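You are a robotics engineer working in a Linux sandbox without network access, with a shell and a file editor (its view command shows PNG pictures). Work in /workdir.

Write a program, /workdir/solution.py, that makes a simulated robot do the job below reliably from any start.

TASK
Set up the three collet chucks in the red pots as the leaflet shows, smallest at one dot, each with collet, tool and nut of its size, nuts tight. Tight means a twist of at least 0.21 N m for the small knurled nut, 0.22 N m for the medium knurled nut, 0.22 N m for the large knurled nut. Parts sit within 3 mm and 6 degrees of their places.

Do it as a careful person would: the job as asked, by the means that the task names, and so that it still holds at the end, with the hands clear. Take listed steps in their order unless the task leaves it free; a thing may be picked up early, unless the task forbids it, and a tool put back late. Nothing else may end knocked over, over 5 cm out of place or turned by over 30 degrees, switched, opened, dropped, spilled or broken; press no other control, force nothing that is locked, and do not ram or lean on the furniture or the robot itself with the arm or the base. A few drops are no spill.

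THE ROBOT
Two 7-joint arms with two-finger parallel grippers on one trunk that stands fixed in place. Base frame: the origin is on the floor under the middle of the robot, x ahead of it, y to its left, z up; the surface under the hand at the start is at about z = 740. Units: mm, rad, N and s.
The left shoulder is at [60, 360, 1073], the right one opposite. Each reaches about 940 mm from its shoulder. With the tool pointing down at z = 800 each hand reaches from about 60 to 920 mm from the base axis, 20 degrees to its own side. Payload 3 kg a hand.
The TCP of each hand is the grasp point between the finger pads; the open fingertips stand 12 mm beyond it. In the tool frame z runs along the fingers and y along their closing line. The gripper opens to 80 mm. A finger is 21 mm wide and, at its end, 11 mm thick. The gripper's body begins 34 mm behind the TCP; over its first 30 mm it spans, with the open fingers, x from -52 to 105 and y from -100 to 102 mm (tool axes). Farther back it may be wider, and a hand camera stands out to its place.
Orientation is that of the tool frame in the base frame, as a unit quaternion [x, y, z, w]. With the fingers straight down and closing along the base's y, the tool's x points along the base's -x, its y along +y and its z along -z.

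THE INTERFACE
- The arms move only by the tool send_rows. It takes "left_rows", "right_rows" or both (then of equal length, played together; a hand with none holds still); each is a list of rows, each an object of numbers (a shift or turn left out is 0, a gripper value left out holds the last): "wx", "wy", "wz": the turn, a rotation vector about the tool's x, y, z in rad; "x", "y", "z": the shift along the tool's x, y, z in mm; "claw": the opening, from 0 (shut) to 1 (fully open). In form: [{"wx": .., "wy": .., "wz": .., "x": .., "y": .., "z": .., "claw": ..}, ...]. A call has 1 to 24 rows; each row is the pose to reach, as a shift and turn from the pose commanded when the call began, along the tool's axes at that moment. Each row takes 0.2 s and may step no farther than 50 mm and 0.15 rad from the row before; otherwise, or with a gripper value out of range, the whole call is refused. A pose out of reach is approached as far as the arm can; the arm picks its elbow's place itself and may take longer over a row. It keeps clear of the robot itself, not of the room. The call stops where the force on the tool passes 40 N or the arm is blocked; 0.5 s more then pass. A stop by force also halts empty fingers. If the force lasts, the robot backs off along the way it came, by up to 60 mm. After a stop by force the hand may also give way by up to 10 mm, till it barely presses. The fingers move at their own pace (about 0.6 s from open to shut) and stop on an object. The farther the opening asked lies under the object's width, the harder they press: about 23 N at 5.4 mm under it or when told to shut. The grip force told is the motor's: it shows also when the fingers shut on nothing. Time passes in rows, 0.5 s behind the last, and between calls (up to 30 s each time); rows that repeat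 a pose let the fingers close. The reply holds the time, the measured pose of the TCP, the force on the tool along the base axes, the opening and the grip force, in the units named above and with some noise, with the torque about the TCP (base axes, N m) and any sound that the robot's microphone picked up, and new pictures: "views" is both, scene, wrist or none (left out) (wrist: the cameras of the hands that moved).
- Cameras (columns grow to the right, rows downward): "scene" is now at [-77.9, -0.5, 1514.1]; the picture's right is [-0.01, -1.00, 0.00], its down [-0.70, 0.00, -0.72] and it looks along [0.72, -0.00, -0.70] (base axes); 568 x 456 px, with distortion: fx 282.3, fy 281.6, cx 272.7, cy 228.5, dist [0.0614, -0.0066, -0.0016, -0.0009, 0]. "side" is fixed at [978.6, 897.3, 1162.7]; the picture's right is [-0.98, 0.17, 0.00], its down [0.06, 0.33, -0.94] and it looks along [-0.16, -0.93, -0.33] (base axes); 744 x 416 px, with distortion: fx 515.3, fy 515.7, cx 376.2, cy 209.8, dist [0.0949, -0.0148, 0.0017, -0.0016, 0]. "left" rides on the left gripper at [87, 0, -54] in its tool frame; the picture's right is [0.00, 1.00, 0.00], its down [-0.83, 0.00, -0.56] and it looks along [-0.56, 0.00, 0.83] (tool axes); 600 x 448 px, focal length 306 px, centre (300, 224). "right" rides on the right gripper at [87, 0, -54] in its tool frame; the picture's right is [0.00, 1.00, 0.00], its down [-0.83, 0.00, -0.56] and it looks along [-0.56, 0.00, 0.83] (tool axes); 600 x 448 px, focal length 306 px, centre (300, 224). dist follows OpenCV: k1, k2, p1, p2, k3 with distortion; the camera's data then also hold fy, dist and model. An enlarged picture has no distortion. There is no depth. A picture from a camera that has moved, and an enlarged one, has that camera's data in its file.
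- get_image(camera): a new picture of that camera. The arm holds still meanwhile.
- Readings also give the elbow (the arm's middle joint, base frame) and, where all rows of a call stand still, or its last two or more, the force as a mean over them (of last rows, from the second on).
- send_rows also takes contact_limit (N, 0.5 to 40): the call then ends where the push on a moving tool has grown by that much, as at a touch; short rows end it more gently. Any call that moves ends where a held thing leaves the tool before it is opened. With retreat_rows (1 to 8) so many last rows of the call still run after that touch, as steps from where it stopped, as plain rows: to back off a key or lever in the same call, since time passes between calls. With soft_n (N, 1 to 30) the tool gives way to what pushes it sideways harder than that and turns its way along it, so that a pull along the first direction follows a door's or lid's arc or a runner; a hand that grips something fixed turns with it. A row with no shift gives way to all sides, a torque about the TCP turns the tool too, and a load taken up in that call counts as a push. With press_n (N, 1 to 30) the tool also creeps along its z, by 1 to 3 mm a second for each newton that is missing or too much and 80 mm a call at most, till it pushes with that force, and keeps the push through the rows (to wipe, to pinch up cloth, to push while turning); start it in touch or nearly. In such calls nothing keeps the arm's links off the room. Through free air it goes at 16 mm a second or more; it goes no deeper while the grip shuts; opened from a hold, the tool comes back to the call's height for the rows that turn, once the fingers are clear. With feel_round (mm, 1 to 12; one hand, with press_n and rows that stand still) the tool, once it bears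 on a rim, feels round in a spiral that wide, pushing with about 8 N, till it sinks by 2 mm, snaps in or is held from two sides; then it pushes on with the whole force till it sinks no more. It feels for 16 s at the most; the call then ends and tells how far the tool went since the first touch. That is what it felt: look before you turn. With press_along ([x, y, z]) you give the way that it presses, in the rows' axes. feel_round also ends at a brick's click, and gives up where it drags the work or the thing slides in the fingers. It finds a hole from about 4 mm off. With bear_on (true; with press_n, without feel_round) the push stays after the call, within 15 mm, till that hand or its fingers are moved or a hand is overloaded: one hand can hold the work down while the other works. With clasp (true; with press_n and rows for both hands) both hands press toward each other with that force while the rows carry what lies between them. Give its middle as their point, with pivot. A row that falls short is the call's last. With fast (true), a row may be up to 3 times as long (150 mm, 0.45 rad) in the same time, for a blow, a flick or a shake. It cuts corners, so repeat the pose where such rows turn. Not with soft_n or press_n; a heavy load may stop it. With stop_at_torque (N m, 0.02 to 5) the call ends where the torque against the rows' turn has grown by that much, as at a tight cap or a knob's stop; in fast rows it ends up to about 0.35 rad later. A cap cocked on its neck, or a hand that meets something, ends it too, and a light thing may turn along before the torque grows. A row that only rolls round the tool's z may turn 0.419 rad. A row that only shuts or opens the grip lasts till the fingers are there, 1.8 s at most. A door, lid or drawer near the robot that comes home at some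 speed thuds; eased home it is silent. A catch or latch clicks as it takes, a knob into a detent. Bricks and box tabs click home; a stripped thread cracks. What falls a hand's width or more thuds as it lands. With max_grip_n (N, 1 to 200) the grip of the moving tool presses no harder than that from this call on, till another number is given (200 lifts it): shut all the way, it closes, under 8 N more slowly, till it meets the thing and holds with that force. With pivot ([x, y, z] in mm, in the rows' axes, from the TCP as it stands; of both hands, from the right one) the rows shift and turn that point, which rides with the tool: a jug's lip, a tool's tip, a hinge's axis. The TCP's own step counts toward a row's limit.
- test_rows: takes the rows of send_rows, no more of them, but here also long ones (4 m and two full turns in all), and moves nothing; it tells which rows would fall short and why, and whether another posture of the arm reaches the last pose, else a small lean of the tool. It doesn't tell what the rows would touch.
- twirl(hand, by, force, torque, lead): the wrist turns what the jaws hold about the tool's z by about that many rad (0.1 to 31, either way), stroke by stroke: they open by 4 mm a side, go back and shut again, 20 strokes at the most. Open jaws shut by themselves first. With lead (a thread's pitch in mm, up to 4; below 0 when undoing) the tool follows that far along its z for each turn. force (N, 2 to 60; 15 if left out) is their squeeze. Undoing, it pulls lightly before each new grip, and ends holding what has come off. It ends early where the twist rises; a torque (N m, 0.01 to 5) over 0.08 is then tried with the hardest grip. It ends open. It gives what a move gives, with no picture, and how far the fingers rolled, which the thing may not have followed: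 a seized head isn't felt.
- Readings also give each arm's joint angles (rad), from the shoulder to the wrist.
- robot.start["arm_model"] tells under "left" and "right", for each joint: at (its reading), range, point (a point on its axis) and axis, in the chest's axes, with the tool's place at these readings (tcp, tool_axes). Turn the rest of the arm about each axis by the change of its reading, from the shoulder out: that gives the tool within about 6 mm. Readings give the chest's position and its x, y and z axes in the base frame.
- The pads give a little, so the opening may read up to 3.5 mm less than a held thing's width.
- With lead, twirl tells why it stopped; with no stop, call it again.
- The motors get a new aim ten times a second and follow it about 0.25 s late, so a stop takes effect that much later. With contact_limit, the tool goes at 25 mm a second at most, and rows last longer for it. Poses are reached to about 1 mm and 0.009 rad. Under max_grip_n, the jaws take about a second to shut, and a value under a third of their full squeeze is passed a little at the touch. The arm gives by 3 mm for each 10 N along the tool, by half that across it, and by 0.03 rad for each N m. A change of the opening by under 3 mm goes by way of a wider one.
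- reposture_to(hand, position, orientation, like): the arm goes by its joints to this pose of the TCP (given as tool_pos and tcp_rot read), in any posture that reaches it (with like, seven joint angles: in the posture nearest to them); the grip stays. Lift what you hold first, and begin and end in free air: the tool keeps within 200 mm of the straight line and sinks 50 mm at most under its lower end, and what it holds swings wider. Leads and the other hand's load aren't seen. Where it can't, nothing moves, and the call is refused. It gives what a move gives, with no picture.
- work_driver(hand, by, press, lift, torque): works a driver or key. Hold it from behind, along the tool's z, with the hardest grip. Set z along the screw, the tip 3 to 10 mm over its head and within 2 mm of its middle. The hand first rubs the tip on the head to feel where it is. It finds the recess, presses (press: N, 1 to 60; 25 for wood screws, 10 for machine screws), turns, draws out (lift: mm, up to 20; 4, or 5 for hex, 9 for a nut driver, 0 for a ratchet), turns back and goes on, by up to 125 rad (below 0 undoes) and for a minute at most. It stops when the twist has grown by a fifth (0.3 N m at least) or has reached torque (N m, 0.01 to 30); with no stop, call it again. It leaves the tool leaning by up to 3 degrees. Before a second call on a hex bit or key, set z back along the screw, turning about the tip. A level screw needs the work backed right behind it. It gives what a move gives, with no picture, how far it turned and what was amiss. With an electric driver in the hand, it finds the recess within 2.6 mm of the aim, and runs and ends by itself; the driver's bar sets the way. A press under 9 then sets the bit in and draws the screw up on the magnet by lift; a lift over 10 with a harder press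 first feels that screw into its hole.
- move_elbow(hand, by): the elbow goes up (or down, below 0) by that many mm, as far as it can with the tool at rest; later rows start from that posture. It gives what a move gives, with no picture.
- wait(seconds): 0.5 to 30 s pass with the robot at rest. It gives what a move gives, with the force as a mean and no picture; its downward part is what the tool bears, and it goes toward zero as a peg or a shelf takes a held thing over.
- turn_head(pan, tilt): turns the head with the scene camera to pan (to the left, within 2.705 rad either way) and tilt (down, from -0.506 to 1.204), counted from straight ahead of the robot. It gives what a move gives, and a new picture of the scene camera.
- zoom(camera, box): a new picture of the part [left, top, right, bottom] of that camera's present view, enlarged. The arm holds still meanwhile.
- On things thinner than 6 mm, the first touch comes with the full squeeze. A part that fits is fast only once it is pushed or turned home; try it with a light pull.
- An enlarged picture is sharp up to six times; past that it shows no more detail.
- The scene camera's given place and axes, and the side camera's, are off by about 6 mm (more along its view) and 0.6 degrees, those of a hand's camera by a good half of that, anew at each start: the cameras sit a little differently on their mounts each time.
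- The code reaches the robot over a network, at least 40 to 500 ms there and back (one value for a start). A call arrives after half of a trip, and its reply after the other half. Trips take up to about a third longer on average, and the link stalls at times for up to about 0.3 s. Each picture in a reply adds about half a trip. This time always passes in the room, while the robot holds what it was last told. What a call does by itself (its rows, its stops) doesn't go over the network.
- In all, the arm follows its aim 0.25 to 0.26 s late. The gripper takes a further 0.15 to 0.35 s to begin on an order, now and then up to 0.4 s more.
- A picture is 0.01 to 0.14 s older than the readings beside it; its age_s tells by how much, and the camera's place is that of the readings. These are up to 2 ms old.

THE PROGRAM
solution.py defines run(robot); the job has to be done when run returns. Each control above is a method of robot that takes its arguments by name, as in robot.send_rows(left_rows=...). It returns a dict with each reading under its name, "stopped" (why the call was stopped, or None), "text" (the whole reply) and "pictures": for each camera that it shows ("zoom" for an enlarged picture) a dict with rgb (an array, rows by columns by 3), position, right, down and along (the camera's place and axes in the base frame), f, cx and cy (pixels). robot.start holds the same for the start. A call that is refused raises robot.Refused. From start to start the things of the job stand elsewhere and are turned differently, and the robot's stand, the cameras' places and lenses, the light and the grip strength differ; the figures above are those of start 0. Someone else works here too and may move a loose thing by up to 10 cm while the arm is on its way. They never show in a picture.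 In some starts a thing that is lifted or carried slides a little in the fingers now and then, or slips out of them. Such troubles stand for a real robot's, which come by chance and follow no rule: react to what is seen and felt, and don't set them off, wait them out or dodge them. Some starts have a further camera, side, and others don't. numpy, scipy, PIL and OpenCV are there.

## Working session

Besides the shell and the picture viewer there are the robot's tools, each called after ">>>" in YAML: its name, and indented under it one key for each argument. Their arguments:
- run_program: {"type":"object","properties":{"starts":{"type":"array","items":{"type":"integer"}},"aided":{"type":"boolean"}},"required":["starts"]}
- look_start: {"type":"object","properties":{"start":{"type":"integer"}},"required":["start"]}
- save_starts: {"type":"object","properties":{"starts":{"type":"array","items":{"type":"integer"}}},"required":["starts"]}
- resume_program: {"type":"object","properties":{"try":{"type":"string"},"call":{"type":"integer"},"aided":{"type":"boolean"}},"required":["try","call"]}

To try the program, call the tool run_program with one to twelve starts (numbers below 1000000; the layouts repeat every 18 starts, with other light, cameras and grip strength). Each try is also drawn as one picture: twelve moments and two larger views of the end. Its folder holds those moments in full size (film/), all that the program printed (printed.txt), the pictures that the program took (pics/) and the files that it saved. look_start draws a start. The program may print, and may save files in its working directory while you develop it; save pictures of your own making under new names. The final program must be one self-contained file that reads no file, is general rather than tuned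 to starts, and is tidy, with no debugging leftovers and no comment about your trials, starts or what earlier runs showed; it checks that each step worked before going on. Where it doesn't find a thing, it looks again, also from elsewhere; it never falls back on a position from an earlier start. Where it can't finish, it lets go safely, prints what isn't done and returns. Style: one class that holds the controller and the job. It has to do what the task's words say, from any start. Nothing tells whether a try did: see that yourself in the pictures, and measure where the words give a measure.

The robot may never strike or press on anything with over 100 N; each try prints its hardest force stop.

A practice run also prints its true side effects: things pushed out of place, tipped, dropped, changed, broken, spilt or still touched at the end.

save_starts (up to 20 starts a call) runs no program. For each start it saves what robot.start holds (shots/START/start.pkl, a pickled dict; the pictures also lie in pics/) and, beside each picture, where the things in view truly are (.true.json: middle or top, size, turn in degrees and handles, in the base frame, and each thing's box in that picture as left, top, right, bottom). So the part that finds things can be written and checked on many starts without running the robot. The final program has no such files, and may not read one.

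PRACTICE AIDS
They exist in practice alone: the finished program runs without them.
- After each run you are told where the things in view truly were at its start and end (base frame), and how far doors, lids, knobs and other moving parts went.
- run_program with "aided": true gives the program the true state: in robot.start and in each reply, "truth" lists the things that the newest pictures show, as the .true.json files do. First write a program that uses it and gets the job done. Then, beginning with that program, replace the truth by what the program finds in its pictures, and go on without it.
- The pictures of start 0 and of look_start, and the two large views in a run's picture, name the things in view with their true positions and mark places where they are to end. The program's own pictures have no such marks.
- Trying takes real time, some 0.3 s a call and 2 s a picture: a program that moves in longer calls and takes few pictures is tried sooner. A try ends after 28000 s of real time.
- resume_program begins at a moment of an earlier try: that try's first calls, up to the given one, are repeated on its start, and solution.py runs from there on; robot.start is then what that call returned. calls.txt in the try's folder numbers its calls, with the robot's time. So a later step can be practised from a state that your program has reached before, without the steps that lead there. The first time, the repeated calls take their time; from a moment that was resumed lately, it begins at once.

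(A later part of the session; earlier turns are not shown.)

```bash
cd /workdir && cat src/d_parts.py
```

```text
    # ---------------------------------------------------------------- finding parts

    @staticmethod
    def cells(points):
        cell = np.round((points[..., :2] - CORNER) / CELL).astype(int)
        return np.clip(cell[..., 1], 0, GRID[0] - 1), np.clip(cell[..., 0], 0, GRID[1] - 1)

    @staticmethod
    def middle(part, pose=None):
        pose = pose or part.pose
        return pose.foot + pose.axis * (np.mean(FLANGE) if part.kind == 'chuck' else part.shape.length / 2)

    @staticmethod
    def lying_tilt(part):
        """The tilt at which a part lies on a level surface."""
        (r, z), tilts = part.shape.skin.T, np.radians(np.arange(70, 90.1, .5))[:, None]
        return tilts[(np.cos(tilts) * (part.shape.length * .45 - z) + np.sin(tilts) * r).max(1).argmin(), 0]

    def rest_pose(self, part, place, height, tilt=0., azimuth=0.):
        """The pose with the part's middle over a place and its lowest point at a height."""
        r, z = part.shape.skin.T
        pose = Record(foot=np.zeros(3), axis=tilted(tilt, azimuth))
        pose.foot = np.r_[place[:2] - self.middle(part, pose)[:2],
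                          TABLE + height - (z * np.cos(tilt) - r * np.sin(tilt)).min()]
        return pose

    def scan(self, views, part, poses, spread, step):
        """Slides each pose over the table to where it meets the most edges; the best come first."""
        steps = np.arange(-spread, spread + .1, step)
        shifts, tried = np.array([(x, y, 0) for x in steps for y in steps]), []
        for pose in poses:
            found, total = self.support(views, lambda view: self.outline(view, part.shape, pose), shifts)
            merit = found - .15 * total
            tried.append(Record(foot=pose.foot + shifts[merit.argmax()], axis=pose.axis, merit=merit.max()))
        return sorted(tried, key=lambda pose: -pose.merit)

    def settle(self, stages, part, pose, rests=True):
        """Polishes a pose from coarse views to fine; one that rests leaves its rest only if that fits better."""
        loose, upright, free = np.diag([4, 4, 4, .1, .1, .1]), abs(pose.axis[2]) > .99, pose
        for views in stages:
            pose = self.polish(views, part.shape, pose, loose[[0, 1, 5]], (1.6, 1.))
            free = self.polish(views, part.shape, free, loose, (1.6, 1.))
        if part.kind == 'tool' and upright:
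            return pose
        moved = np.linalg.norm(free.axis - pose.axis) > .025 or abs(free.foot[2] - pose.foot[2]) > 1.2
        if free.match > pose.match + rests * (.04 if upright else .02) and (moved or not rests):
            pose = free
        if part.kind == 'tool':
            # A straight edge of a fixture fits a lying tool too, but goes on beyond its ends.
            found, total = self.support(stages[-1], lambda view: self.outline(view, part.shape, pose),
                                        pose.axis * part.shape.length * np.array([[-.6], [.6]]))
            ends = np.clip(2.5 * (1 - (found / total).max() / max(pose.match, .01)), 0, 1)
            pose.match, pose.merit = pose.match * ends, pose.merit - abs(pose.merit) * (1 - ends)
        return pose

    def check_ends(self, views, part, pose):
        """Turns the pose of a lying tool end for end if need be: along its shank the shading changes least."""
        changes, counts = np.zeros(2), np.full(2, 1e-6)
        for view in views:
            side = unit(np.cross(pose.axis, view.eye - pose.foot)) * part.shape.radius
            points = (pose.foot + np.linspace(.06, .94, 41)[:, None] * part.shape.length * pose.axis +
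                      np.linspace(-.6, .6, 5)[:, None, None] * side)
            shade = np.log(self.sample(view.tone, self.project(view, points))[..., 1] + 10)
            seen = self.in_sight(points + UP * part.shape.radius, view.eye)
            seen = (seen[:, 1:] & seen[:, :-1]).reshape(5, 2, 20)
            changes += (np.minimum(abs(np.diff(shade)), .1).reshape(5, 2, 20) * seen).sum((0, 2))
            counts += seen.sum((0, 2))
        if changes[0] * counts[1] > changes[1] * counts[0]:
            pose.foot, pose.axis = pose.foot + pose.axis * part.shape.length, -pose.axis

    def credible(self, views, part, pose):
        """Whether a fit has edges enough and the colour of its part, not that of the table or a white fixture."""
        points, colours = placed(part.shape.cloud[::3] * (.8, .8, 1), pose), np.zeros((1, 4))
        for view in views:
            seen = self.sample(np.dstack([view.tone, view.bare]), self.project(view, points)[None])[0]
            colours = np.vstack([colours, seen[self.in_sight(points, view.eye)]])
        red, green, blue, _ = np.median(colours, 0)
        darkest, brightest = TOOL_SHADE[part.size] if part.kind == 'tool' else (0, 255)
        white = green > 100 and red * 1.02 > blue > red * .8 and pose.axis[2] < .8
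        return (pose.match > SEEN and pose.merit > LEAST_MERIT[part.kind] and colours[:, 3].mean() < .3 and
                darkest < green < brightest and not white and (red > 1.3 * blue) == (part.kind == 'collet'))

    def floors(self, kind, place):
        """The heights on which a part near a place may rest, the likeliest first."""
        around = place + np.linspace(0, 14, 8)[:, None, None] * heading(YAWS)[:, :2]
        levels, counts = np.unique(self.ground[self.cells(around)], return_counts=True)
        in_rack = kind in RACKS and np.linalg.norm(self.holes[kind] - place, axis=1).min() < 10
        return ([RACKS[kind].floor] if in_rack else []) + list(map(float, levels[np.argsort(-counts)[:2]]))

    def upright_fits(self, stages, part, place):
        """Poses near a place in which a part stands on either end, or sits in a pot."""
        tilts = (0, np.pi)[:1 + (part.kind in ('collet', 'nut'))]
        in_pot = np.linalg.norm(self.pots - place, axis=1).min() < 12
        heights = SEAT_TOP[part.kind] - part.shape.length + np.array(RISES[part.kind])
        poses = [self.rest_pose(part, place, height, tilt)
                 for height in (heights if in_pot else self.floors(part.kind, place)) for tilt in tilts]
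        if not in_pot:
            poses = self.scan(stages[0], part, poses, 18, 1.5)[:2] + self.scan(stages[1], part, poses[:len(tilts)], 6, 1)
        return [self.settle(stages[1:], part, pose, not in_pot) for pose in self.scan(stages[1], part, poses, 2, .8)[:2]]

    def lying_fits(self, stages, parts, place, lengthwise):
        """For each of some parts of one kind, poses near a place in which it lies or leans."""
        kind = parts[0].kind
        model, found = self.parts[kind, round(np.mean([part.size for part in parts]))], [[] for _ in parts]
        azimuths = np.radians(np.arange(0, 360, 4 if kind == 'tool' else 8))
        if lengthwise is not None:
            azimuths = azimuths[abs(wrap(azimuths - lengthwise, np.pi)) < .25]
        for height in self.floors(kind, place)[:2]:
            poses = [self.rest_pose(model, place, height, self.lying_tilt(model) - raised, azimuth)
                     for raised in (0, .25, .5, .75)[:4 if kind == 'chuck' else 2] for azimuth in azimuths]
            rough = [(self.middle(model, pose), np.arccos(pose.axis[2]) - self.lying_tilt(model),
                      np.arctan2(pose.axis[1], pose.axis[0])) for pose in self.scan(stages[0], model, poses, 18, 1.8)[:4]]
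            for middle, tilt, azimuth in rough + [(rough[0][0], -rough[0][1], rough[0][2] + np.pi)]:
                for part, fits in zip(parts, found):
                    pose = self.rest_pose(part, middle, height, tilt + self.lying_tilt(part), azimuth)
                    fits.append(self.settle(stages, part, self.scan(stages[0], part, [pose], 5, 1)[0]))
        return found

    def identify(self, stages, parts, place, lengthwise=None):
        """For each of some parts of one kind, its best pose near a place, if any; lengthwise hints at its azimuth."""
        found = [[pose for pose in self.upright_fits(stages, part, place) if self.credible(stages[0], part, pose)]
                 for part in parts]
        in_hole = np.linalg.norm(np.vstack([self.pots, self.holes['tool']]) - place, axis=1).min() < 10
        standing = lengthwise is None and any(pose.match > PLAIN for poses in found for pose in poses)
        if not standing and not (parts[0].kind == 'tool' and in_hole):
            for part, poses, more in zip(parts, found, self.lying_fits(stages, parts, place, lengthwise)):
                poses += [pose for pose in more if self.credible(stages[0], part, pose)]
        return [max(poses, key=lambda pose: pose.merit, default=None) for poses in found]

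    def find_slots(self, views, part, pose):
        """The azimuth of the slots in the flange of a standing chuck: where their edges show and the rims do not."""
        half, steps = SLOT_HALF_WIDTH, (np.arange(6)[:, None] + .5) / 6
        mouth, arc = np.sqrt(FLANGE_RADIUS ** 2 - half ** 2), np.linspace(-.28, .28, 6)
        corners = np.array([(mouth, -half, 0), (SLOT_FLOOR, -half, 0), (SLOT_FLOOR, half, 0), (mouth, half, 0)])
        lines = [(a + UP * z, b + UP * z) for z in FLANGE for a, b in zip(corners, corners[1:])]
        lines += [(corner + UP * FLANGE[0], corner + UP * FLANGE[1]) for corner in corners[::3]]
        notch = np.vstack([a + (b - a) * steps for a, b in lines]), np.repeat([(b - a) / 6 for a, b in lines], 6, 0)
        rims = (np.vstack([FLANGE_RADIUS * heading(arc) + UP * z for z in np.add(FLANGE, (.6, -.7))]),
                2.7 * np.tile(heading(arc + np.pi / 2), (2, 1)))
        upright = turn(np.cross(UP, pose.axis))

        def found(azimuth, points, tangents):
            def draw(view):
                eye = (view.eye - pose.foot) @ frame
                top = points * (1, 1, 0) + UP * np.maximum(points[:, 2:], FLANGE[1])
                seen = self.unhidden(part.shape, top, eye) & ((points[:, 2] > FLANGE[1] - 1) | (eye[0] > abs(eye[1])))
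                return pose.foot + points[seen] @ frame.T, tangents[seen] @ frame.T

            length = 0
            for frame in (upright @ turn(UP * azimuth), upright @ turn(UP * (azimuth + np.pi))):
                on_edges, total = self.support(views, draw)
                length += on_edges[0] - .15 * total[0]
            return length

        azimuths = np.radians(np.arange(0, 180, 1.5))
        score = np.array([found(azimuth, *notch) - found(azimuth, *rims) for azimuth in azimuths])
        near = azimuths[score.argmax()] + np.radians(np.arange(-3, 3.1, .25))
        return near[np.convolve([found(azimuth, *notch) for azimuth in near], np.hanning(9), 'same').argmax()]

    def snap(self, hand, box=None):
        """A picture from a hand at rest, whole or enlarged, its camera placed by the reading of the TCP."""
        self.call('wait', seconds=.5)
        reply = self.call('zoom', camera=hand, box=box) if box else self.call('get_image', camera=hand)
        picture = dict(reply['pictures']['zoom' if box else hand])
        axes = np.stack([picture[key] for key in ('right', 'down', 'along')], 1)
        picture['position'] = self.tool(hand)[0] + axes @ (CAMERA_AT @ CAMERA_AXES)
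        return picture

    def survey(self):
        """Wide pictures of the table from both hands."""
        views = []
        for hand, side in HANDS.items():
            for x, y, yaw, lean in SURVEY:
                angles = yaw * side, np.radians(lean), 0
                self.travel(hand, np.r_[(x, y * side, SURVEY_HEIGHT) - attitude(angles) @ CAMERA_AT, angles], gap=80)
                views.append(self.view(hand, self.snap(hand)))
        self.paint(views)
        return views

    def spot(self, kind, place, height, lengthwise=None):
        part = self.parts[kind, 1]
        return Record(kind=kind, place=place, lengthwise=lengthwise, shape=part.shape,
                      pose=self.rest_pose(part, place, height))

    def pot_spots(self, part):
        """The seats into which a part may have fallen, its own first."""
        return [self.spot(part.kind, self.pots[size], SEAT_TOP[part.kind] - part.shape.length)
                for size in np.roll(range(3), -part.size)]

    def find_spots(self, views):
        """Notes where the colours say that parts may be, the likeliest of each kind first."""
        free = (cv2.erode(self.bench.astype(np.uint8), np.ones((15, 15), np.uint8)) > 0) & ~self.leaflet
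        table = free & (self.ground == 0)
        seeds = [('chuck', self.peaks(self.vote(views, 'dark', 26) * table, 18, .3)),
                 ('chuck', self.peaks(self.vote(views, 'dark', 62) * free * (self.ground != PLATE[2]), 20, .45)),
                 ('collet', self.peaks(self.vote(views, 'gold', 16) * free, 7, .35)),
                 ('tool', self.holes['tool']),
                 ('nut', self.peaks(self.vote(views, 'dark', 14) * table, 13, .5))]
        self.spots = []
        self.chart()
        spots = []
        for kind, places in seeds:
            for place in [] if all(self.parts[kind, size].pose for size in range(3)) else places:
                floor = RACKS[kind].floor if kind in RACKS and self.ground[self.cells(place)] > PLATE[2] else 0
                spot = self.spot(kind, place, floor)
                fits = [(self.scan(views, part, [self.rest_pose(part, place, floor)], 4.5, 1.5)[0], part.shape)
                        for part in self.parts.values() if part.kind == kind]
                spot.pose, spot.shape = max(fits, key=lambda fit: fit[0].merit)
                spots.append(spot)
        standing = [spot for spot in spots if spot.pose.merit > 0]
        spots = sorted(standing, key=lambda spot: -spot.pose.merit) + [
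            spot for spot in spots if all(np.linalg.norm(spot.place - other.place) > 20 for other in standing)]
        self.spots = [spot for spot in spots if not self.explained(spot)]
        self.chart()

    def new_spots(self, views, kind):
        """The places, other than those of known parts, where something has come since the first survey."""
        votes = np.max([self.vote(views, 'new', height) * (abs(self.ground + 8 - height) < 9)
                        for height in (5, 14, 20, 38, 64)], 0) * (self.bench & ~self.leaflet)
        joined = cv2.morphologyEx((votes > .42).astype(np.uint8), cv2.MORPH_CLOSE, np.ones((3, 3), np.uint8))
        count, labels = cv2.connectedComponents(joined)
        weights, spots = np.bincount(labels.ravel(), votes.ravel(), count) * (np.arange(count) > 0), []
        for label in np.argsort(-weights)[:min((weights > 8).sum(), 4)]:
            points = CORNER + CELL * np.argwhere(labels == label)[:, ::-1]
            spread, axes = np.linalg.eigh(np.cov(points.T))
            slender = kind == 'tool' and spread[1] > 5 * spread[0]
            spots.append(self.spot(kind, points.mean(0), np.median(self.ground[labels == label]),
                                   np.arctan2(axes[1, 1], axes[0, 1]) if slender else None))
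        return spots

    def explained(self, spot):
        """Whether a known part stands or lies at a spot, other than a seated one that may carry what is sought."""
        for part in self.parts.values():
            if part.pose and not (part.done and part.kind != spot.kind):
                offset, axis = spot.place - part.pose.foot[:2], part.pose.axis[:2]
                along = np.clip(offset @ axis / max(axis @ axis, 1e-6), 0, part.shape.length)
                if np.linalg.norm(offset - along * axis) < part.shape.radius + 3:
                    return True
        return False

    def vantage(self, spot, slant, hands, unlike, distances=(190., 270.)):
        """A hand and a stance from which its camera sees a spot at a slant, best from a new direction."""
        yaw, lean, distance = (a.ravel() for a in np.meshgrid(YAWS, (0, .3, -.25), distances))
        eyes = spot + distance[:, None] * tilted(slant, yaw + np.pi)
        ring = spot + 12 * heading(YAWS[::3])
        cost = abs(lean) * 2 + (distance - distances[0]) / 60 + sum(1 + np.cos(yaw - other) for other in unlike)
        cost += 6 * (1 - np.array([self.in_sight(ring, eye).mean() for eye in eyes]))
        cost[abs(slant + lean - CAMERA_PITCH + .16) > .32] = np.inf
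        angles, choices = np.c_[yaw, lean, 0 * yaw], []
        for hand in hands:
            stances = np.c_[eyes - attitude(angles) @ CAMERA_AT, angles]
            total = cost + self.strain(hand, stances)
            away = abs(stances - self.stance(hand))
            total += away[:, 3] * .5 + np.linalg.norm(away[:, :3], axis=1) / 400 + self.parked(hand)
            total[self.headroom(hand, stances, 80., WIDE) < 0] = np.inf
            choices += [(total[i], hand, stances[i]) for i in np.flatnonzero(np.isfinite(total))]
        for _, hand, stance in sorted(choices, key=lambda choice: choice[0])[:8]:
            if self.reachable(hand, stance):
                return hand, stance
        return None, None

    def look_round(self, spot, extent, slants, count, hands=HANDS, lift=0.):
        """Up to count shots of a spot from different sides, at the first of some slants that can be had."""
        shots, yaws = [], []
        for slant in slants:
            hand, stance = self.vantage(spot + UP * lift, slant, hands, yaws)
            if hand:
                self.travel(hand, stance, gap=80)
                shots.append(self.shoot(hand, spot, extent))
                yaws.append(stance[3])
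            if len(shots) == count:
                break
        if not shots:
            raise Trouble('there is no place to look from')
        return shots

    def shoot(self, hand, spot, extent):
        """An enlarged picture round a spot, as views from coarse to fine."""
        place, axes = self.tool(hand)
        *across, depth = ((spot - place) @ axes - CAMERA_AT) @ CAMERA_AXES
        pixel = np.array(across) * CAMERA_FOCAL / depth + PICTURE / 2
        half = PICTURE / 2 * np.clip(extent * CAMERA_FOCAL / depth / (PICTURE[1] / 2), 1 / 6, 1)
        pixel = np.clip(pixel, half, PICTURE - half)
        picture = self.snap(hand, [round(v) for v in (*pixel - half, *pixel + half)])
        return [self.view(hand, picture, self.state[f'{hand}_finger_gap'], max(picture['f'] / depth / density, 1))
                for density in (.8, 1.6, 3.4)]

    def inspect(self, spot, parts, lengthwise=None):
        """Looks closely at a spot from two sides, and gives the shots and the best pose there for each part."""
        self.chart(parts[0] if len(parts) == 1 else None)
        shots = self.look_round(spot, parts[-1].shape.length * .55 + 22, (.7, .25, .45, .9), 2)
        return shots, self.identify(list(zip(*shots)), parts, spot[:2], lengthwise)

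    def calibrate(self):
        """Surveys the table, sets the cameras right and finds the fixtures."""
        for hand in HANDS:
            self.follow(hand, self.stance(hand) + RISE * max(PARK[2] - self.stance(hand)[2], 0))
        views = self.first_survey = self.survey()
        self.match_features(views)
        self.find_pots(views)
        self.refine_mounts(views)
        self.find_fixtures(views)
        self.find_spots(views)
        middle = np.r_[self.pots[1], TABLE + POT_TOP / 2]
        close = [shot[-1] for hand in reversed(HANDS)
                 for shot in self.look_round(middle, 115, (.7, .25) * 3, 4, [hand], POT_TOP / 2 + 15)]
        self.refine_mounts(views + close)
        self.read_dots(close)

    def accept(self, part, pose, shots):
        part.pose, part.first, part.doubtful, pose.slots = pose, part.first or pose, False, None
        views = [shot[-1] for shot in shots]
        if part.kind == 'chuck' and pose.axis[2] > .99:
            pose.slots = self.find_slots(views, part, pose)
        if part.kind == 'tool' and pose.axis[2] < .9:
            self.check_ends(views, part, pose)

    def try_spots(self, kind, spots):
        """Inspects spots until all parts of a kind are known, sharing the sizes out among what is seen."""
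        parts = [part for part in self.parts.values() if part.kind == kind and not part.done]
        known, sightings, worth, shares = [part.pose for part in parts], [], [], []
        for spot in spots:
            if all(part.pose for part in parts) or self.explained(spot):
                continue
            try:
                sightings.append(self.inspect(np.r_[spot.place, self.middle(parts[0], spot.pose)[2]], parts, spot.lengthwise))
            except Trouble as trouble:
                print(f'{trouble}; looking at the next place')
                continue
            worth.append([pose.merit if pose and (pose.match > PLAIN or not before) else 0
                          for pose, before in zip(sightings[-1][1], known)])
            shares = [(i, j) for i, j in zip(*linear_sum_assignment(worth, maximize=True)) if worth[i][j] > 0]
            for j, part in enumerate(parts):
                part.pose = next((sightings[i][1][j] for i, share in shares if share == j), known[j])
        for i, j in shares:
            self.accept(parts[j], sightings[i][1][j], sightings[i][0])
        self.spots = [spot for spot in self.spots if spot.kind != kind and not self.explained(spot)]

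    def look_again(self, part):
        """Inspects a part where it is thought to be; it is lost if it is not seen there."""
        shots, (pose,) = self.inspect(self.middle(part), [part])
        if pose:
            self.accept(part, pose, shots)
        else:
            part.pose = None

    def search(self, part):
        """Finds a part and the lost ones of its kind, with a new survey if the noted spots do not hold it."""
        kind = part.kind
        self.try_spots(kind, [spot for spot in self.spots if spot.kind == kind] + self.pot_spots(part)[:1])
        if not part.pose:
            views = self.survey()
            self.mark_changes(views)
            self.find_spots(views)
            noted = [spot for spot in self.spots if spot.kind == kind]
            self.try_spots(kind, self.new_spots(views, kind) + noted + self.pot_spots(part))
```

```bash
cd /workdir && cat src/e_move.py src/f_plan.py
```

```text
    # ---------------------------------------------------------------- moving

    def call(self, name, **arguments):
        try:
            reply = getattr(self.robot, name)(**arguments)
        except self.robot.Refused as refusal:
            raise Trouble(f'{name} was refused: {refusal}') from refusal
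        self.state.update({key: value for key, value in reply.items() if key.startswith(tuple(HANDS))})
        return reply

    def tool(self, hand):
        """The measured place and axes of a hand's TCP."""
        return (np.array(self.state[f'{hand}_tool_pos'], float),
                Rotation.from_quat(self.state[f'{hand}_tcp_rot']).as_matrix())

    def stance(self, hand):
        """The measured pose as x, y, z, yaw, lean and cant, the yaw counted the way the wrist is wound."""
        place, axes = self.tool(hand)
        yaw, lean, cant = angles_of(axes)
        wound = self.bearing(hand, place) + HANDS[hand] * self.state[f'{hand}_joint angles'][6]
        return np.r_[place, wound + wrap(yaw - wound), lean, cant]

    @staticmethod
    def bearing(hand, places):
        return np.arctan2(places[..., 1] - SHOULDER[1] * HANDS[hand], places[..., 0] - SHOULDER[0])

    def rows(self, hand, stances):
        place, axes = self.tool(hand)
        shifts = (stances[:, :3] - place) @ axes
        turns = Rotation.from_matrix(axes.T @ attitude(stances[:, 3:])).as_rotvec()
        for before, vector in zip(turns, turns[1:]):
            if np.linalg.norm(vector - before) > np.pi:
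                vector -= 2 * np.pi * unit(vector)
        return [dict(zip(('x', 'y', 'z', 'wx', 'wy', 'wz'), map(float, row))) for row in np.c_[shifts, turns]]

    @staticmethod
    def spaced(corners, step, angle):
        """Stances along a line through corners, at most step and angle apart."""
        stances = []
        for a, b in zip(corners, corners[1:]):
            count = max(np.linalg.norm(b[:3] - a[:3]) / step, np.linalg.norm(b[3:] - a[3:]) / angle, 1)
            stances += list(np.linspace(a, b, int(np.ceil(count - 1e-6)) + 1)[1:])
        return np.array(stances)

    def follow(self, hand, *corners, step=42., gap=None, **options):
        """Moves through stances and gives the reason for a stop, if there was one."""
        stances = self.spaced([self.stance(hand), *corners], step, .125)
        for part in np.array_split(stances, np.ceil(len(stances) / 21)):
            lead_in = self.spaced([self.stance(hand), part[0]], step * 1.1, .1)
            if len(lead_in) > 4:
                return 'it fell behind'
            rows = self.rows(hand, np.vstack([lead_in, part[1:]]))
            if gap is not None:
                rows[0]['claw'] = min(gap / 80, 1.)
            stopped = self.call('send_rows', **{f'{hand}_rows': rows}, **options)['stopped']
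            if stopped:
                return stopped
        return None

    def go(self, hand, *corners, **options):
        """Moves through free air."""
        for way in (corners, corners[-1:]):
            stopped = self.follow(hand, *way, **options)
            error = self.stance(hand) - corners[-1]
            if stopped or np.linalg.norm(error[:3]) > 25:
                break
            if np.linalg.norm(error[:3]) < 8 and np.linalg.norm(wrap(error[3:])) < .08:
                return
        raise Trouble(f'the {hand} hand did not get through: {stopped or "out of reach"}')

    def trim(self, hand, stance, tolerance=.3):
        """Takes out what error a move has left."""
        for _ in range(3):
            error = self.stance(hand) - stance
            if np.linalg.norm(error[:2]) < tolerance and np.linalg.norm(error[3:]) < .012:
                break
            self.go(hand, stance)

    def grip(self, hand, gap):
        self.call('send_rows', **{f'{hand}_rows': [{'claw': min(gap / 80, 1.)}]})
        return self.state[f'{hand}_finger_gap']

    def route(self, hand, start, goal, load=None):
        """Corners of a way that clears everything between two stances, and loose parts wherever they may be."""
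        loose = max((part.shape.length for part in self.parts.values() if not part.done and part.kind != 'tool'), default=0)
        line = np.vstack([start, self.spaced([start, goal], 20., .06)])
        needed = line[:, 2] - self.headroom(hand, line, 80., WIDE, load, loose)
        needed[[0, -1]] = np.maximum(needed[[0, -1]], line[[0, -1], 2])
        needed = np.maximum.reduce([needed, np.r_[needed[1:], 0], np.r_[0, needed[:-1]]])
        line[:, 2] = np.minimum(np.maximum.accumulate(needed), np.maximum.accumulate(needed[::-1])[::-1])
        return [*line[:-1:2], line[-1], goal]

    def make_way(self, hand):
        for other in HANDS:
            if other != hand and not self.parked(other):
                self.park(other)

    def travel(self, hand, goal, load=None, **options):
        self.make_way(hand)
        *way, goal = self.route(hand, self.stance(hand), goal, load)
        self.go(hand, *way, **options)
        self.lift_elbow(hand)
        self.go(hand, goal, **options)

    def lift_elbow(self, hand):
        """Brings the elbow back up where it has drifted aside."""
        sag = self.posture(hand, self.stance(hand)[None]).elbows[0][0, 2] - self.state[f'{hand}_elbow'][2]
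        if sag > 12:
            self.call('move_elbow', hand=hand, by=float(sag))

    @staticmethod
    def parking(hand):
        return np.r_[PARK * (1, HANDS[hand], 1), -.6 * HANDS[hand], 0, 0]

    def parked(self, hand):
        return np.linalg.norm(self.stance(hand)[:3] - self.parking(hand)[:3]) < 30

    def park(self, hand):
        self.go(hand, *self.route(hand, self.stance(hand), self.parking(hand)))
        self.lift_elbow(hand)

    def reachable(self, hand, *stances):
        """Whether the arm can get from where it is to each of these stances in turn, over the top."""
        self.make_way(hand)
        corners = [self.stance(hand)]
        for stance in stances:
            height = max(corners[-1][2], stance[2])
            corners += [np.r_[corners[-1][:2], height, corners[-1][3:]], np.r_[stance[:2], height, stance[3:]], stance]
        way = self.spaced(corners, 400., .9)
        return 'fall short' not in self.call('test_rows', **{f'{hand}_rows': self.rows(hand, way[:24])})['text']

    # ---------------------------------------------------------------- room for the arm

    def chart(self, part=None, counts=(True, True, True)):
        """Draws up the height maps: one of what may hide a part, and one each for the fingers, hand and arm.

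        counts tells for which of the three the part itself is in the way. A lost part may stand in any pot.
        """
        def add(heights, things):
            heights = heights.copy()
            for thing in things:
                if thing and thing.pose:
                    points = placed(thing.shape.cloud, thing.pose)
                    np.maximum.at(heights, self.cells(points), (points[:, 2] - TABLE).astype(np.float32))
            return heights

        self.heights = add(self.ground, [other for other in self.parts.values() if other is not part])
        lost = [other for other in self.parts.values()
                if other.first and (other.doubtful or not other.pose) and other.tries < MOST_TRIES]
        rest = add(self.heights, self.spots + [spot for other in lost for spot in self.pot_spots(other)])
        whole = add(rest, [part])
        self.layers, self.widened = [whole if count else rest for count in counts], {}

    def height_near(self, layer, radius, points):
        if (layer, radius) not in self.widened:
            disc = cv2.getStructuringElement(cv2.MORPH_ELLIPSE, (2 * round(radius / CELL) + 1,) * 2)
            self.widened[layer, radius] = cv2.dilate(self.layers[layer], disc)
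        return TABLE + self.widened[layer, radius][self.cells(points)]

    @staticmethod
    def posture(hand, stances):
        """The places and angles of the wrist of an arm that has its elbow up, and where the elbow may sway to."""
        axes, shoulder = attitude(stances[:, 3:]), SHOULDER * (1, HANDS[hand], 1)
        z = axes[..., 2]
        flange = stances[:, :3] - WRIST_BACK * z
        wrist = flange - WRIST_ASIDE * unit((flange - shoulder) * (1, 1, 0))
        for _ in range(3):
            ray = wrist - shoulder
            span, level = np.linalg.norm(ray, axis=1), unit(ray * (1, 1, 0))
            corner = np.arccos(np.clip((span ** 2 + FOREARM ** 2 - UPPER_ARM ** 2) / (2 * span * FOREARM), -1, 1))
            pitch = (np.arcsin(unit(ray)[:, 2]) - corner - FOREARM_KINK)[:, None]
            forearm = level * np.cos(pitch) + UP * np.sin(pitch)
            bend = np.arccos((forearm * z).sum(1))
            aside = unit(forearm - z * np.cos(bend)[:, None])
            wrist = flange - WRIST_ASIDE * aside
        roll = HANDS[hand] * np.arctan2(-(aside * axes[..., 1]).sum(1), -(aside * axes[..., 0]).sum(1))
        middle = np.mean(ROLL_RANGE)
        ray = unit(wrist - shoulder)
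        upward, hub = unit(UP - ray * ray[:, 2:]), wrist - ray * FOREARM * np.cos(corner)[:, None]
        elbows = [hub + FOREARM * np.sin(corner)[:, None] * (upward * np.cos(sway) + np.cross(upward, ray) * np.sin(sway))
                  for sway in (0, -ELBOW_SWAY, ELBOW_SWAY)]
        return Record(wrist=wrist, flange=flange, elbows=elbows, forearm=forearm, bend=bend, roll=middle + wrap(roll - middle),
                      span=np.linalg.norm(wrist - shoulder, axis=1),
                      flipped=((UP * np.cos(pitch) - level * np.sin(pitch)) * z).sum(1) > 0)

    def strain(self, hand, stances):
        """How awkward each stance is for the arm (infinite if out of reach); winds the yaws the wrist's way."""
        arm = self.posture(hand, stances)
        wound = self.bearing(hand, stances) + HANDS[hand] * arm.roll
        stances[:, 3] = wound + wrap(stances[:, 3] - wound)
        play = np.minimum(arm.roll - ROLL_RANGE[0], ROLL_RANGE[1] - arm.roll)
        strain = (np.maximum(arm.span - 635, 0) / 36) ** 2 + np.maximum(.6 - play, 0) * 2 + \
            np.maximum(.7 - arm.bend, 0) * 3 + 3 * arm.flipped
        return np.where((arm.span < 704) & (arm.span > 230) & (play > .12) & (arm.bend > .25), strain, np.inf)

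    def headroom(self, hand, stances, gap, margins, load=None, least=0.):
        """How far each stance could sink before the fingers, hand, load or arm come too near anything."""
        gap = np.broadcast_to(gap, len(stances))
        if len(stances) > 200:
            return np.concatenate([self.headroom(hand, stances[i:i + 200], gap[i:i + 200], margins, load, least)
                                   for i in range(0, len(stances), 200)])
        axes, arm = attitude(stances[:, 3:]), self.posture(hand, stances)
        body = self.body if load is None else np.vstack([self.body, load])
        finger = self.finger + gap[:, None, None] * (0, .5, 0)
        joints = [arm.flange + axes[..., 2] * 40, arm.flange - axes[..., 2] * 30, (arm.flange + arm.wrist) / 2,
                  *(arm.wrist - arm.forearm * along for along in range(0, 300, 60))]
        clouds = [stances[:, None, :3] + points @ axes.transpose(0, 2, 1)
                  for points in (np.hstack([finger, finger * (1, -1, 1)]), body)]
        joints += [(elbow + arm.wrist) / 2 for elbow in arm.elbows]
        clouds.append(np.hstack([joint[:, None] + ARM_RADIUS * self.bowl for joint in joints] +
                                [elbow[:, None] + ELBOW_RADIUS * self.bowl for elbow in arm.elbows]))
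        return np.min([(cloud[..., 2] - above - np.maximum(self.height_near(layer, aside, cloud), TABLE + least)).min(1)
                       for layer, (cloud, (aside, above)) in enumerate(zip(clouds, margins))], 0)

    # ---------------------------------------------------------------- choosing grasps

    def seat(self, part):
        """The pose in which a part is to be let go: on the axis of the part or pot that takes it."""
        place = self.pots[part.size]
        if part.kind != 'chuck':
            below = self.parts['collet' if part.kind == 'tool' else 'chuck', part.size]
            place = (below.pose.foot + below.pose.axis * below.shape.length)[:2]
        return Record(foot=np.r_[place, TABLE + SEAT_TOP[part.kind] - part.shape.length], axis=UP,
                      slots=self.row + np.pi / 2 if part.kind == 'chuck' else None)

    def options(self, part, pose, leeway=None, keyed=False, dodges=DODGES[:1]):
        """The ways to hold a part at a pose, as lists of (cost, stance, gap), by the hold that they make.

        The hand may stay higher by leeway; without one, by as much as leaves the part between the pads.
        A keyed hold also fixes where the chuck's slots are in the hand.
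        """
        tilt, azimuth = np.arccos(np.clip(pose.axis[2], -1, 1)), np.arctan2(pose.axis[1], pose.axis[0])
        if np.sin(tilt) < .12:
            ways = [(i % 12 if keyed else None, yaw + (pose.slots if keyed else 0), np.pi * (tilt > 1), 0, 0)
                    for i, yaw in enumerate(YAWS)]
        else:
            ways = [(None, *way, *dodge) for way in ((azimuth, tilt), (azimuth + np.pi, -tilt)) for dodge in dodges]
        found = {}
        for hand, (number, (height, width, least, most)) in itertools.product(HANDS, enumerate(part.grips)):
            holds = [(slant, key, yaw, wrap(np.radians(slant) + tipped), *dodge) for key, yaw, tipped, *dodge in ways
                     for slant in range(-175, 181, 5) if least <= abs(slant) <= most]
            holds = [hold for hold in holds if -.9 < hold[3] < 1.25]
            if not holds:
                continue
            yaw, lean, roll, skew = np.array([hold[2:] for hold in holds]).T
            axes = turn(skew[:, None] * UP) @ turn(roll[:, None] * pose.axis) @ attitude(np.c_[yaw, lean, 0 * yaw])
            stances = np.c_[pose.foot + pose.axis * height - PAD_AHEAD * axes[..., 2], angles_of(axes)]
            costs = self.strain(hand, stances) + 2 * abs(lean) + 5 * abs(roll) + 8 * abs(skew) + .4 * number
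            gaps = (width + 8 + 24 * abs(np.sin(roll)) + 18 * abs(np.sin(skew))) / np.cos(roll) / np.cos(skew)
            limit = np.full(len(holds), leeway) if leeway else (
                PAD_HALF * (np.cos(lean) + abs(np.sin(lean))) - 2.5 if np.sin(tilt) > .5 else
                np.full(len(holds), 2. + 6 * number))
            usable = np.flatnonzero(np.isfinite(costs))
            if len(usable):
                rise = np.maximum(-self.headroom(hand, stances[usable], gaps[usable], CLOSE), 0)
                stances[usable, 2] += rise
                costs[usable] += .2 * rise + 1.2
                usable = usable[rise <= limit[usable]]
            if len(usable):
                roomy = usable[self.headroom(hand, stances[usable], gaps[usable] + 8, ROOMY) > -.01]
                costs[roomy] -= 1.2
                gaps[roomy] += 8
            for i in usable:
                found.setdefault((hand, number, *holds[i][:2]), []).append((costs[i], stances[i], gaps[i]))
        return found

    def clearings(self):
        """Free places on the table, well away from everything and in reach of both arms if possible."""
        room = cv2.distanceTransform((self.bench & (self.layers[0] == 0)).astype(np.uint8), cv2.DIST_L2, 5) * CELL
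        far = np.maximum(*[np.hypot(*self.local(Record(at=SHOULDER[:2] * (1, side), yaw=0))) for side in (1, -1)])
        worth = (np.minimum(room, 110) - .25 * np.maximum(far - 640, 0) + 100) * (room > 45)
        places = []
        for _ in range(3):
            places.append(CORNER + CELL * np.array(cv2.minMaxLoc(worth)[3]))
            worth[np.hypot(*self.local(Record(at=places[-1], yaw=0))) < 110] = 0
        return places

    def layovers(self, part):
        """Poses on the table from which a part can be gripped anew, each with the ways to put it so and to take it."""
        lying, stops, leans = self.lying_tilt(part), [], (0, -.3, .3) if part.kind == 'nut' else (0, -.3, .3, .45)
        for place in self.clearings():
            rests = [[(lying + extra, azimuth) for extra in leans] for azimuth in YAWS[::2]]
            if part.kind in ('collet', 'nut'):
                rests.append([(0, 0)])
            for rest in rests:
                poses = [self.rest_pose(part, place, 0, *way) for way in rest]
                puts = [(pose, self.options(part, pose, 6.), 4 * abs(way[0] - rest[0][0]))
                        for pose, way in zip(poses, rest)]
                stops.append(Record(puts=puts, takes=self.options(part, poses[0]), onward=np.inf))
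        return stops

    @staticmethod
    def cheapest(takes, puts):
        """The least cost of a move by one of some holds to one of some targets."""
        return min((min(way[0] for way in takes[hold]) + min(way[0] for way in ways[hold]) + extra
                    for _, ways, extra in puts for hold in ways if hold in takes), default=np.inf)

    def plan(self, part, takes=None):
        """The next move of a part: straight to its seat if that is easy, else by way of the table.

        takes is given for a part that is already in the hand. Gives None if there is no such move.
        """
        seat, keyed = self.seat(part), part.kind == 'chuck' and part.pose.slots is not None
        if not takes:
            self.chart(part, (False, True, True))
            takes = self.options(part, part.pose, dodges=DODGES)
            takes.update(self.options(part, part.pose, keyed=True) if keyed else {})
            takes = {hold: [(cost + self.mistrust(part, hold[0], stance), stance, gap) for cost, stance, gap in ways]
                     for hold, ways in takes.items()}
        self.chart(part, (False, False, False))
        finals = [(seat, self.options(part, seat, EARLY[part.kind], seat.slots is not None), 0)]
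        if part.kind == 'chuck' and not (keyed and self.at_pot(part)):
            on_keys = Record(foot=seat.foot + UP * KEY_HEIGHT, axis=UP)
            finals.append((on_keys, self.options(part, on_keys, EARLY[part.kind]), MOVE_COST))
        puts = finals
        if self.cheapest(takes, finals) > MOVE_COST + 3:
            stops = self.layovers(part)
            for _ in range(2):
                for stop in stops:
                    stop.onward = self.cheapest(stop.takes, puts) + MOVE_COST
                puts = finals + [(pose, ways, extra + stop.onward) for stop in stops if np.isfinite(stop.onward)
                                 for pose, ways, extra in stop.puts]
        moves = []
        for target, ways, extra in puts:
            for hold in ways.keys() & takes.keys():
                yaw, idle = self.stance(hold[0])[3], .5 * self.parked(hold[0])
                moves += [Record(part=part, hand=hold[0], key=hold, grip=part.grips[hold[1]], target=target,
                                 take=take, put=put, open=opening, release=release,
                                 cost=first + second + extra + idle + .1 * (abs(take[3] - yaw) + abs(put[3] - take[3])))
                          for first, take, opening in takes[hold] for second, put, release in ways[hold]]
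        refused = []
        for move in sorted(moves, key=lambda move: move.cost):
            if len(refused) < 25 and not any(move.hand == other.hand and abs(move.take - other.take).max() < 1 and
                                             abs(move.put - other.put).max() < .3 for other in refused):
                if self.reachable(move.hand, move.take, move.put + RISE * 50, move.put):
                    return move
                refused.append(move)
        return None

    def pinches(self, part, hand):
        """All ways to pinch a part in a tight place, be it askew, by its ends or by its top, as (cost, stance, gap)."""
        axis, cloud = part.pose.axis, placed(part.shape.cloud[::5], part.pose)
        ways = np.array(list(itertools.product(YAWS + np.arctan2(axis[1], axis[0]), np.linspace(-.8, 1, 13),
                                               (-.3, -.15, 0, .15, .3), (-.4, -.2, 0, .2, .4), (-6, 0, 6))))
        angles, along, aside, axes = ways[:, :3], ways[:, 3:4], ways[:, 4:], attitude(ways[:, :3])
        pads = self.middle(part) + axis * along * part.shape.length + axes[..., 0] * aside
        stances, skew = np.c_[pads - PAD_AHEAD * axes[..., 2], angles], np.arcsin(abs(axes[..., 1] @ axis) * .999)
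        gaps = 6 + np.minimum(2 * abs(axes[..., 1] @ cloud[::4].T - (axes[..., 1] * pads).sum(1)[:, None]).max(1),
                              2 * (part.shape.radius + (abs(aside[:, 0]) + 11) * np.sin(skew)) / np.cos(skew))
        costs = self.strain(hand, stances) + abs(ways[:, 1:]) @ (1, 3, 3, .1) + 4 * np.sin(2 * skew)
        usable = np.isfinite(costs) & (gaps < 80) & ((skew < .85) | (skew > 1.28) & (along[:, 0] == 0))
        stances, costs, gaps, axes = stances[usable], costs[usable], gaps[usable], axes[usable]
        stances[:, 2] += np.maximum(-self.headroom(hand, stances, gaps, TIGHT), 0)
        found = []
        for cost, stance, gap, frame in zip(costs, stances, gaps, axes):
            x, y, z = ((cloud - stance[:3]) @ frame).T
            band = abs(x) < PAD_HALF - 2
            caught = band & (abs(z - PAD_AHEAD) < PAD_HALF - 2)
            if caught.any() and z.min() > -30:
                # The pads must meet the part where its sides are steep, or they squeeze it out.
                firmness = min(y[caught].max(), -y[caught].min()) / abs(y[band & (abs(z - z[caught].max()) < 6)]).max()
                if firmness > .8:
                    found.append((cost + 15 * (1 - firmness) + self.mistrust(part, hand, stance), stance, gap))
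        return found

    def plan_escape(self, part):
        """A move that only gets a part out into the open, the way up that it is."""
        self.chart(part, (False, True, True))
        takes = sorted(((*way, hand) for hand in HANDS for way in self.pinches(part, hand)), key=lambda way: way[0])
        self.chart(part, (False, False, False))
        middle, spins = self.middle(part), np.repeat(wrap(YAWS[::2]), 3)
        height = middle[2] + TABLE - placed(part.shape.cloud, part.pose)[:, 2].min()
        places, turns = np.c_[np.tile(self.clearings(), (12, 1)), np.full(36, height)], turn(spins[:, None] * UP)
        for _, take, gap, hand in takes[:20]:
            puts = np.c_[places + turns @ (take[:3] - middle), take[3] + spins, np.tile(take[4:], (36, 1))]
            rise = np.maximum(-self.headroom(hand, puts, gap + 6, CLOSE), 0)
            puts[:, 2] += rise
            costs = self.strain(hand, puts) + .3 * abs(spins) + .3 * rise
            best = costs.argmin()
            if costs[best] < 9 and self.reachable(hand, take, puts[best]):
                target = Record(foot=places[best] + turns[best] @ (part.pose.foot - middle), axis=turns[best] @ part.pose.axis)
                return Record(part=part, hand=hand, take=take, put=puts[best], open=gap, release=gap + 6, target=target)
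        raise Trouble(f'no way was found to grip the {part.name}')

    @staticmethod
    def mistrust(part, hand, stance):
        """The extra cost of a grasp that is like those which have gone wrong."""
        return sum(.6 + 2 * (np.linalg.norm(stance[3:] - move.take[3:]) < .4)
                   for move in part.failed if move.hand == hand)

    def at_pot(self, part, pose=None):
        return np.linalg.norm(self.middle(part, pose)[:2] - self.pots[part.size]) < 8
```

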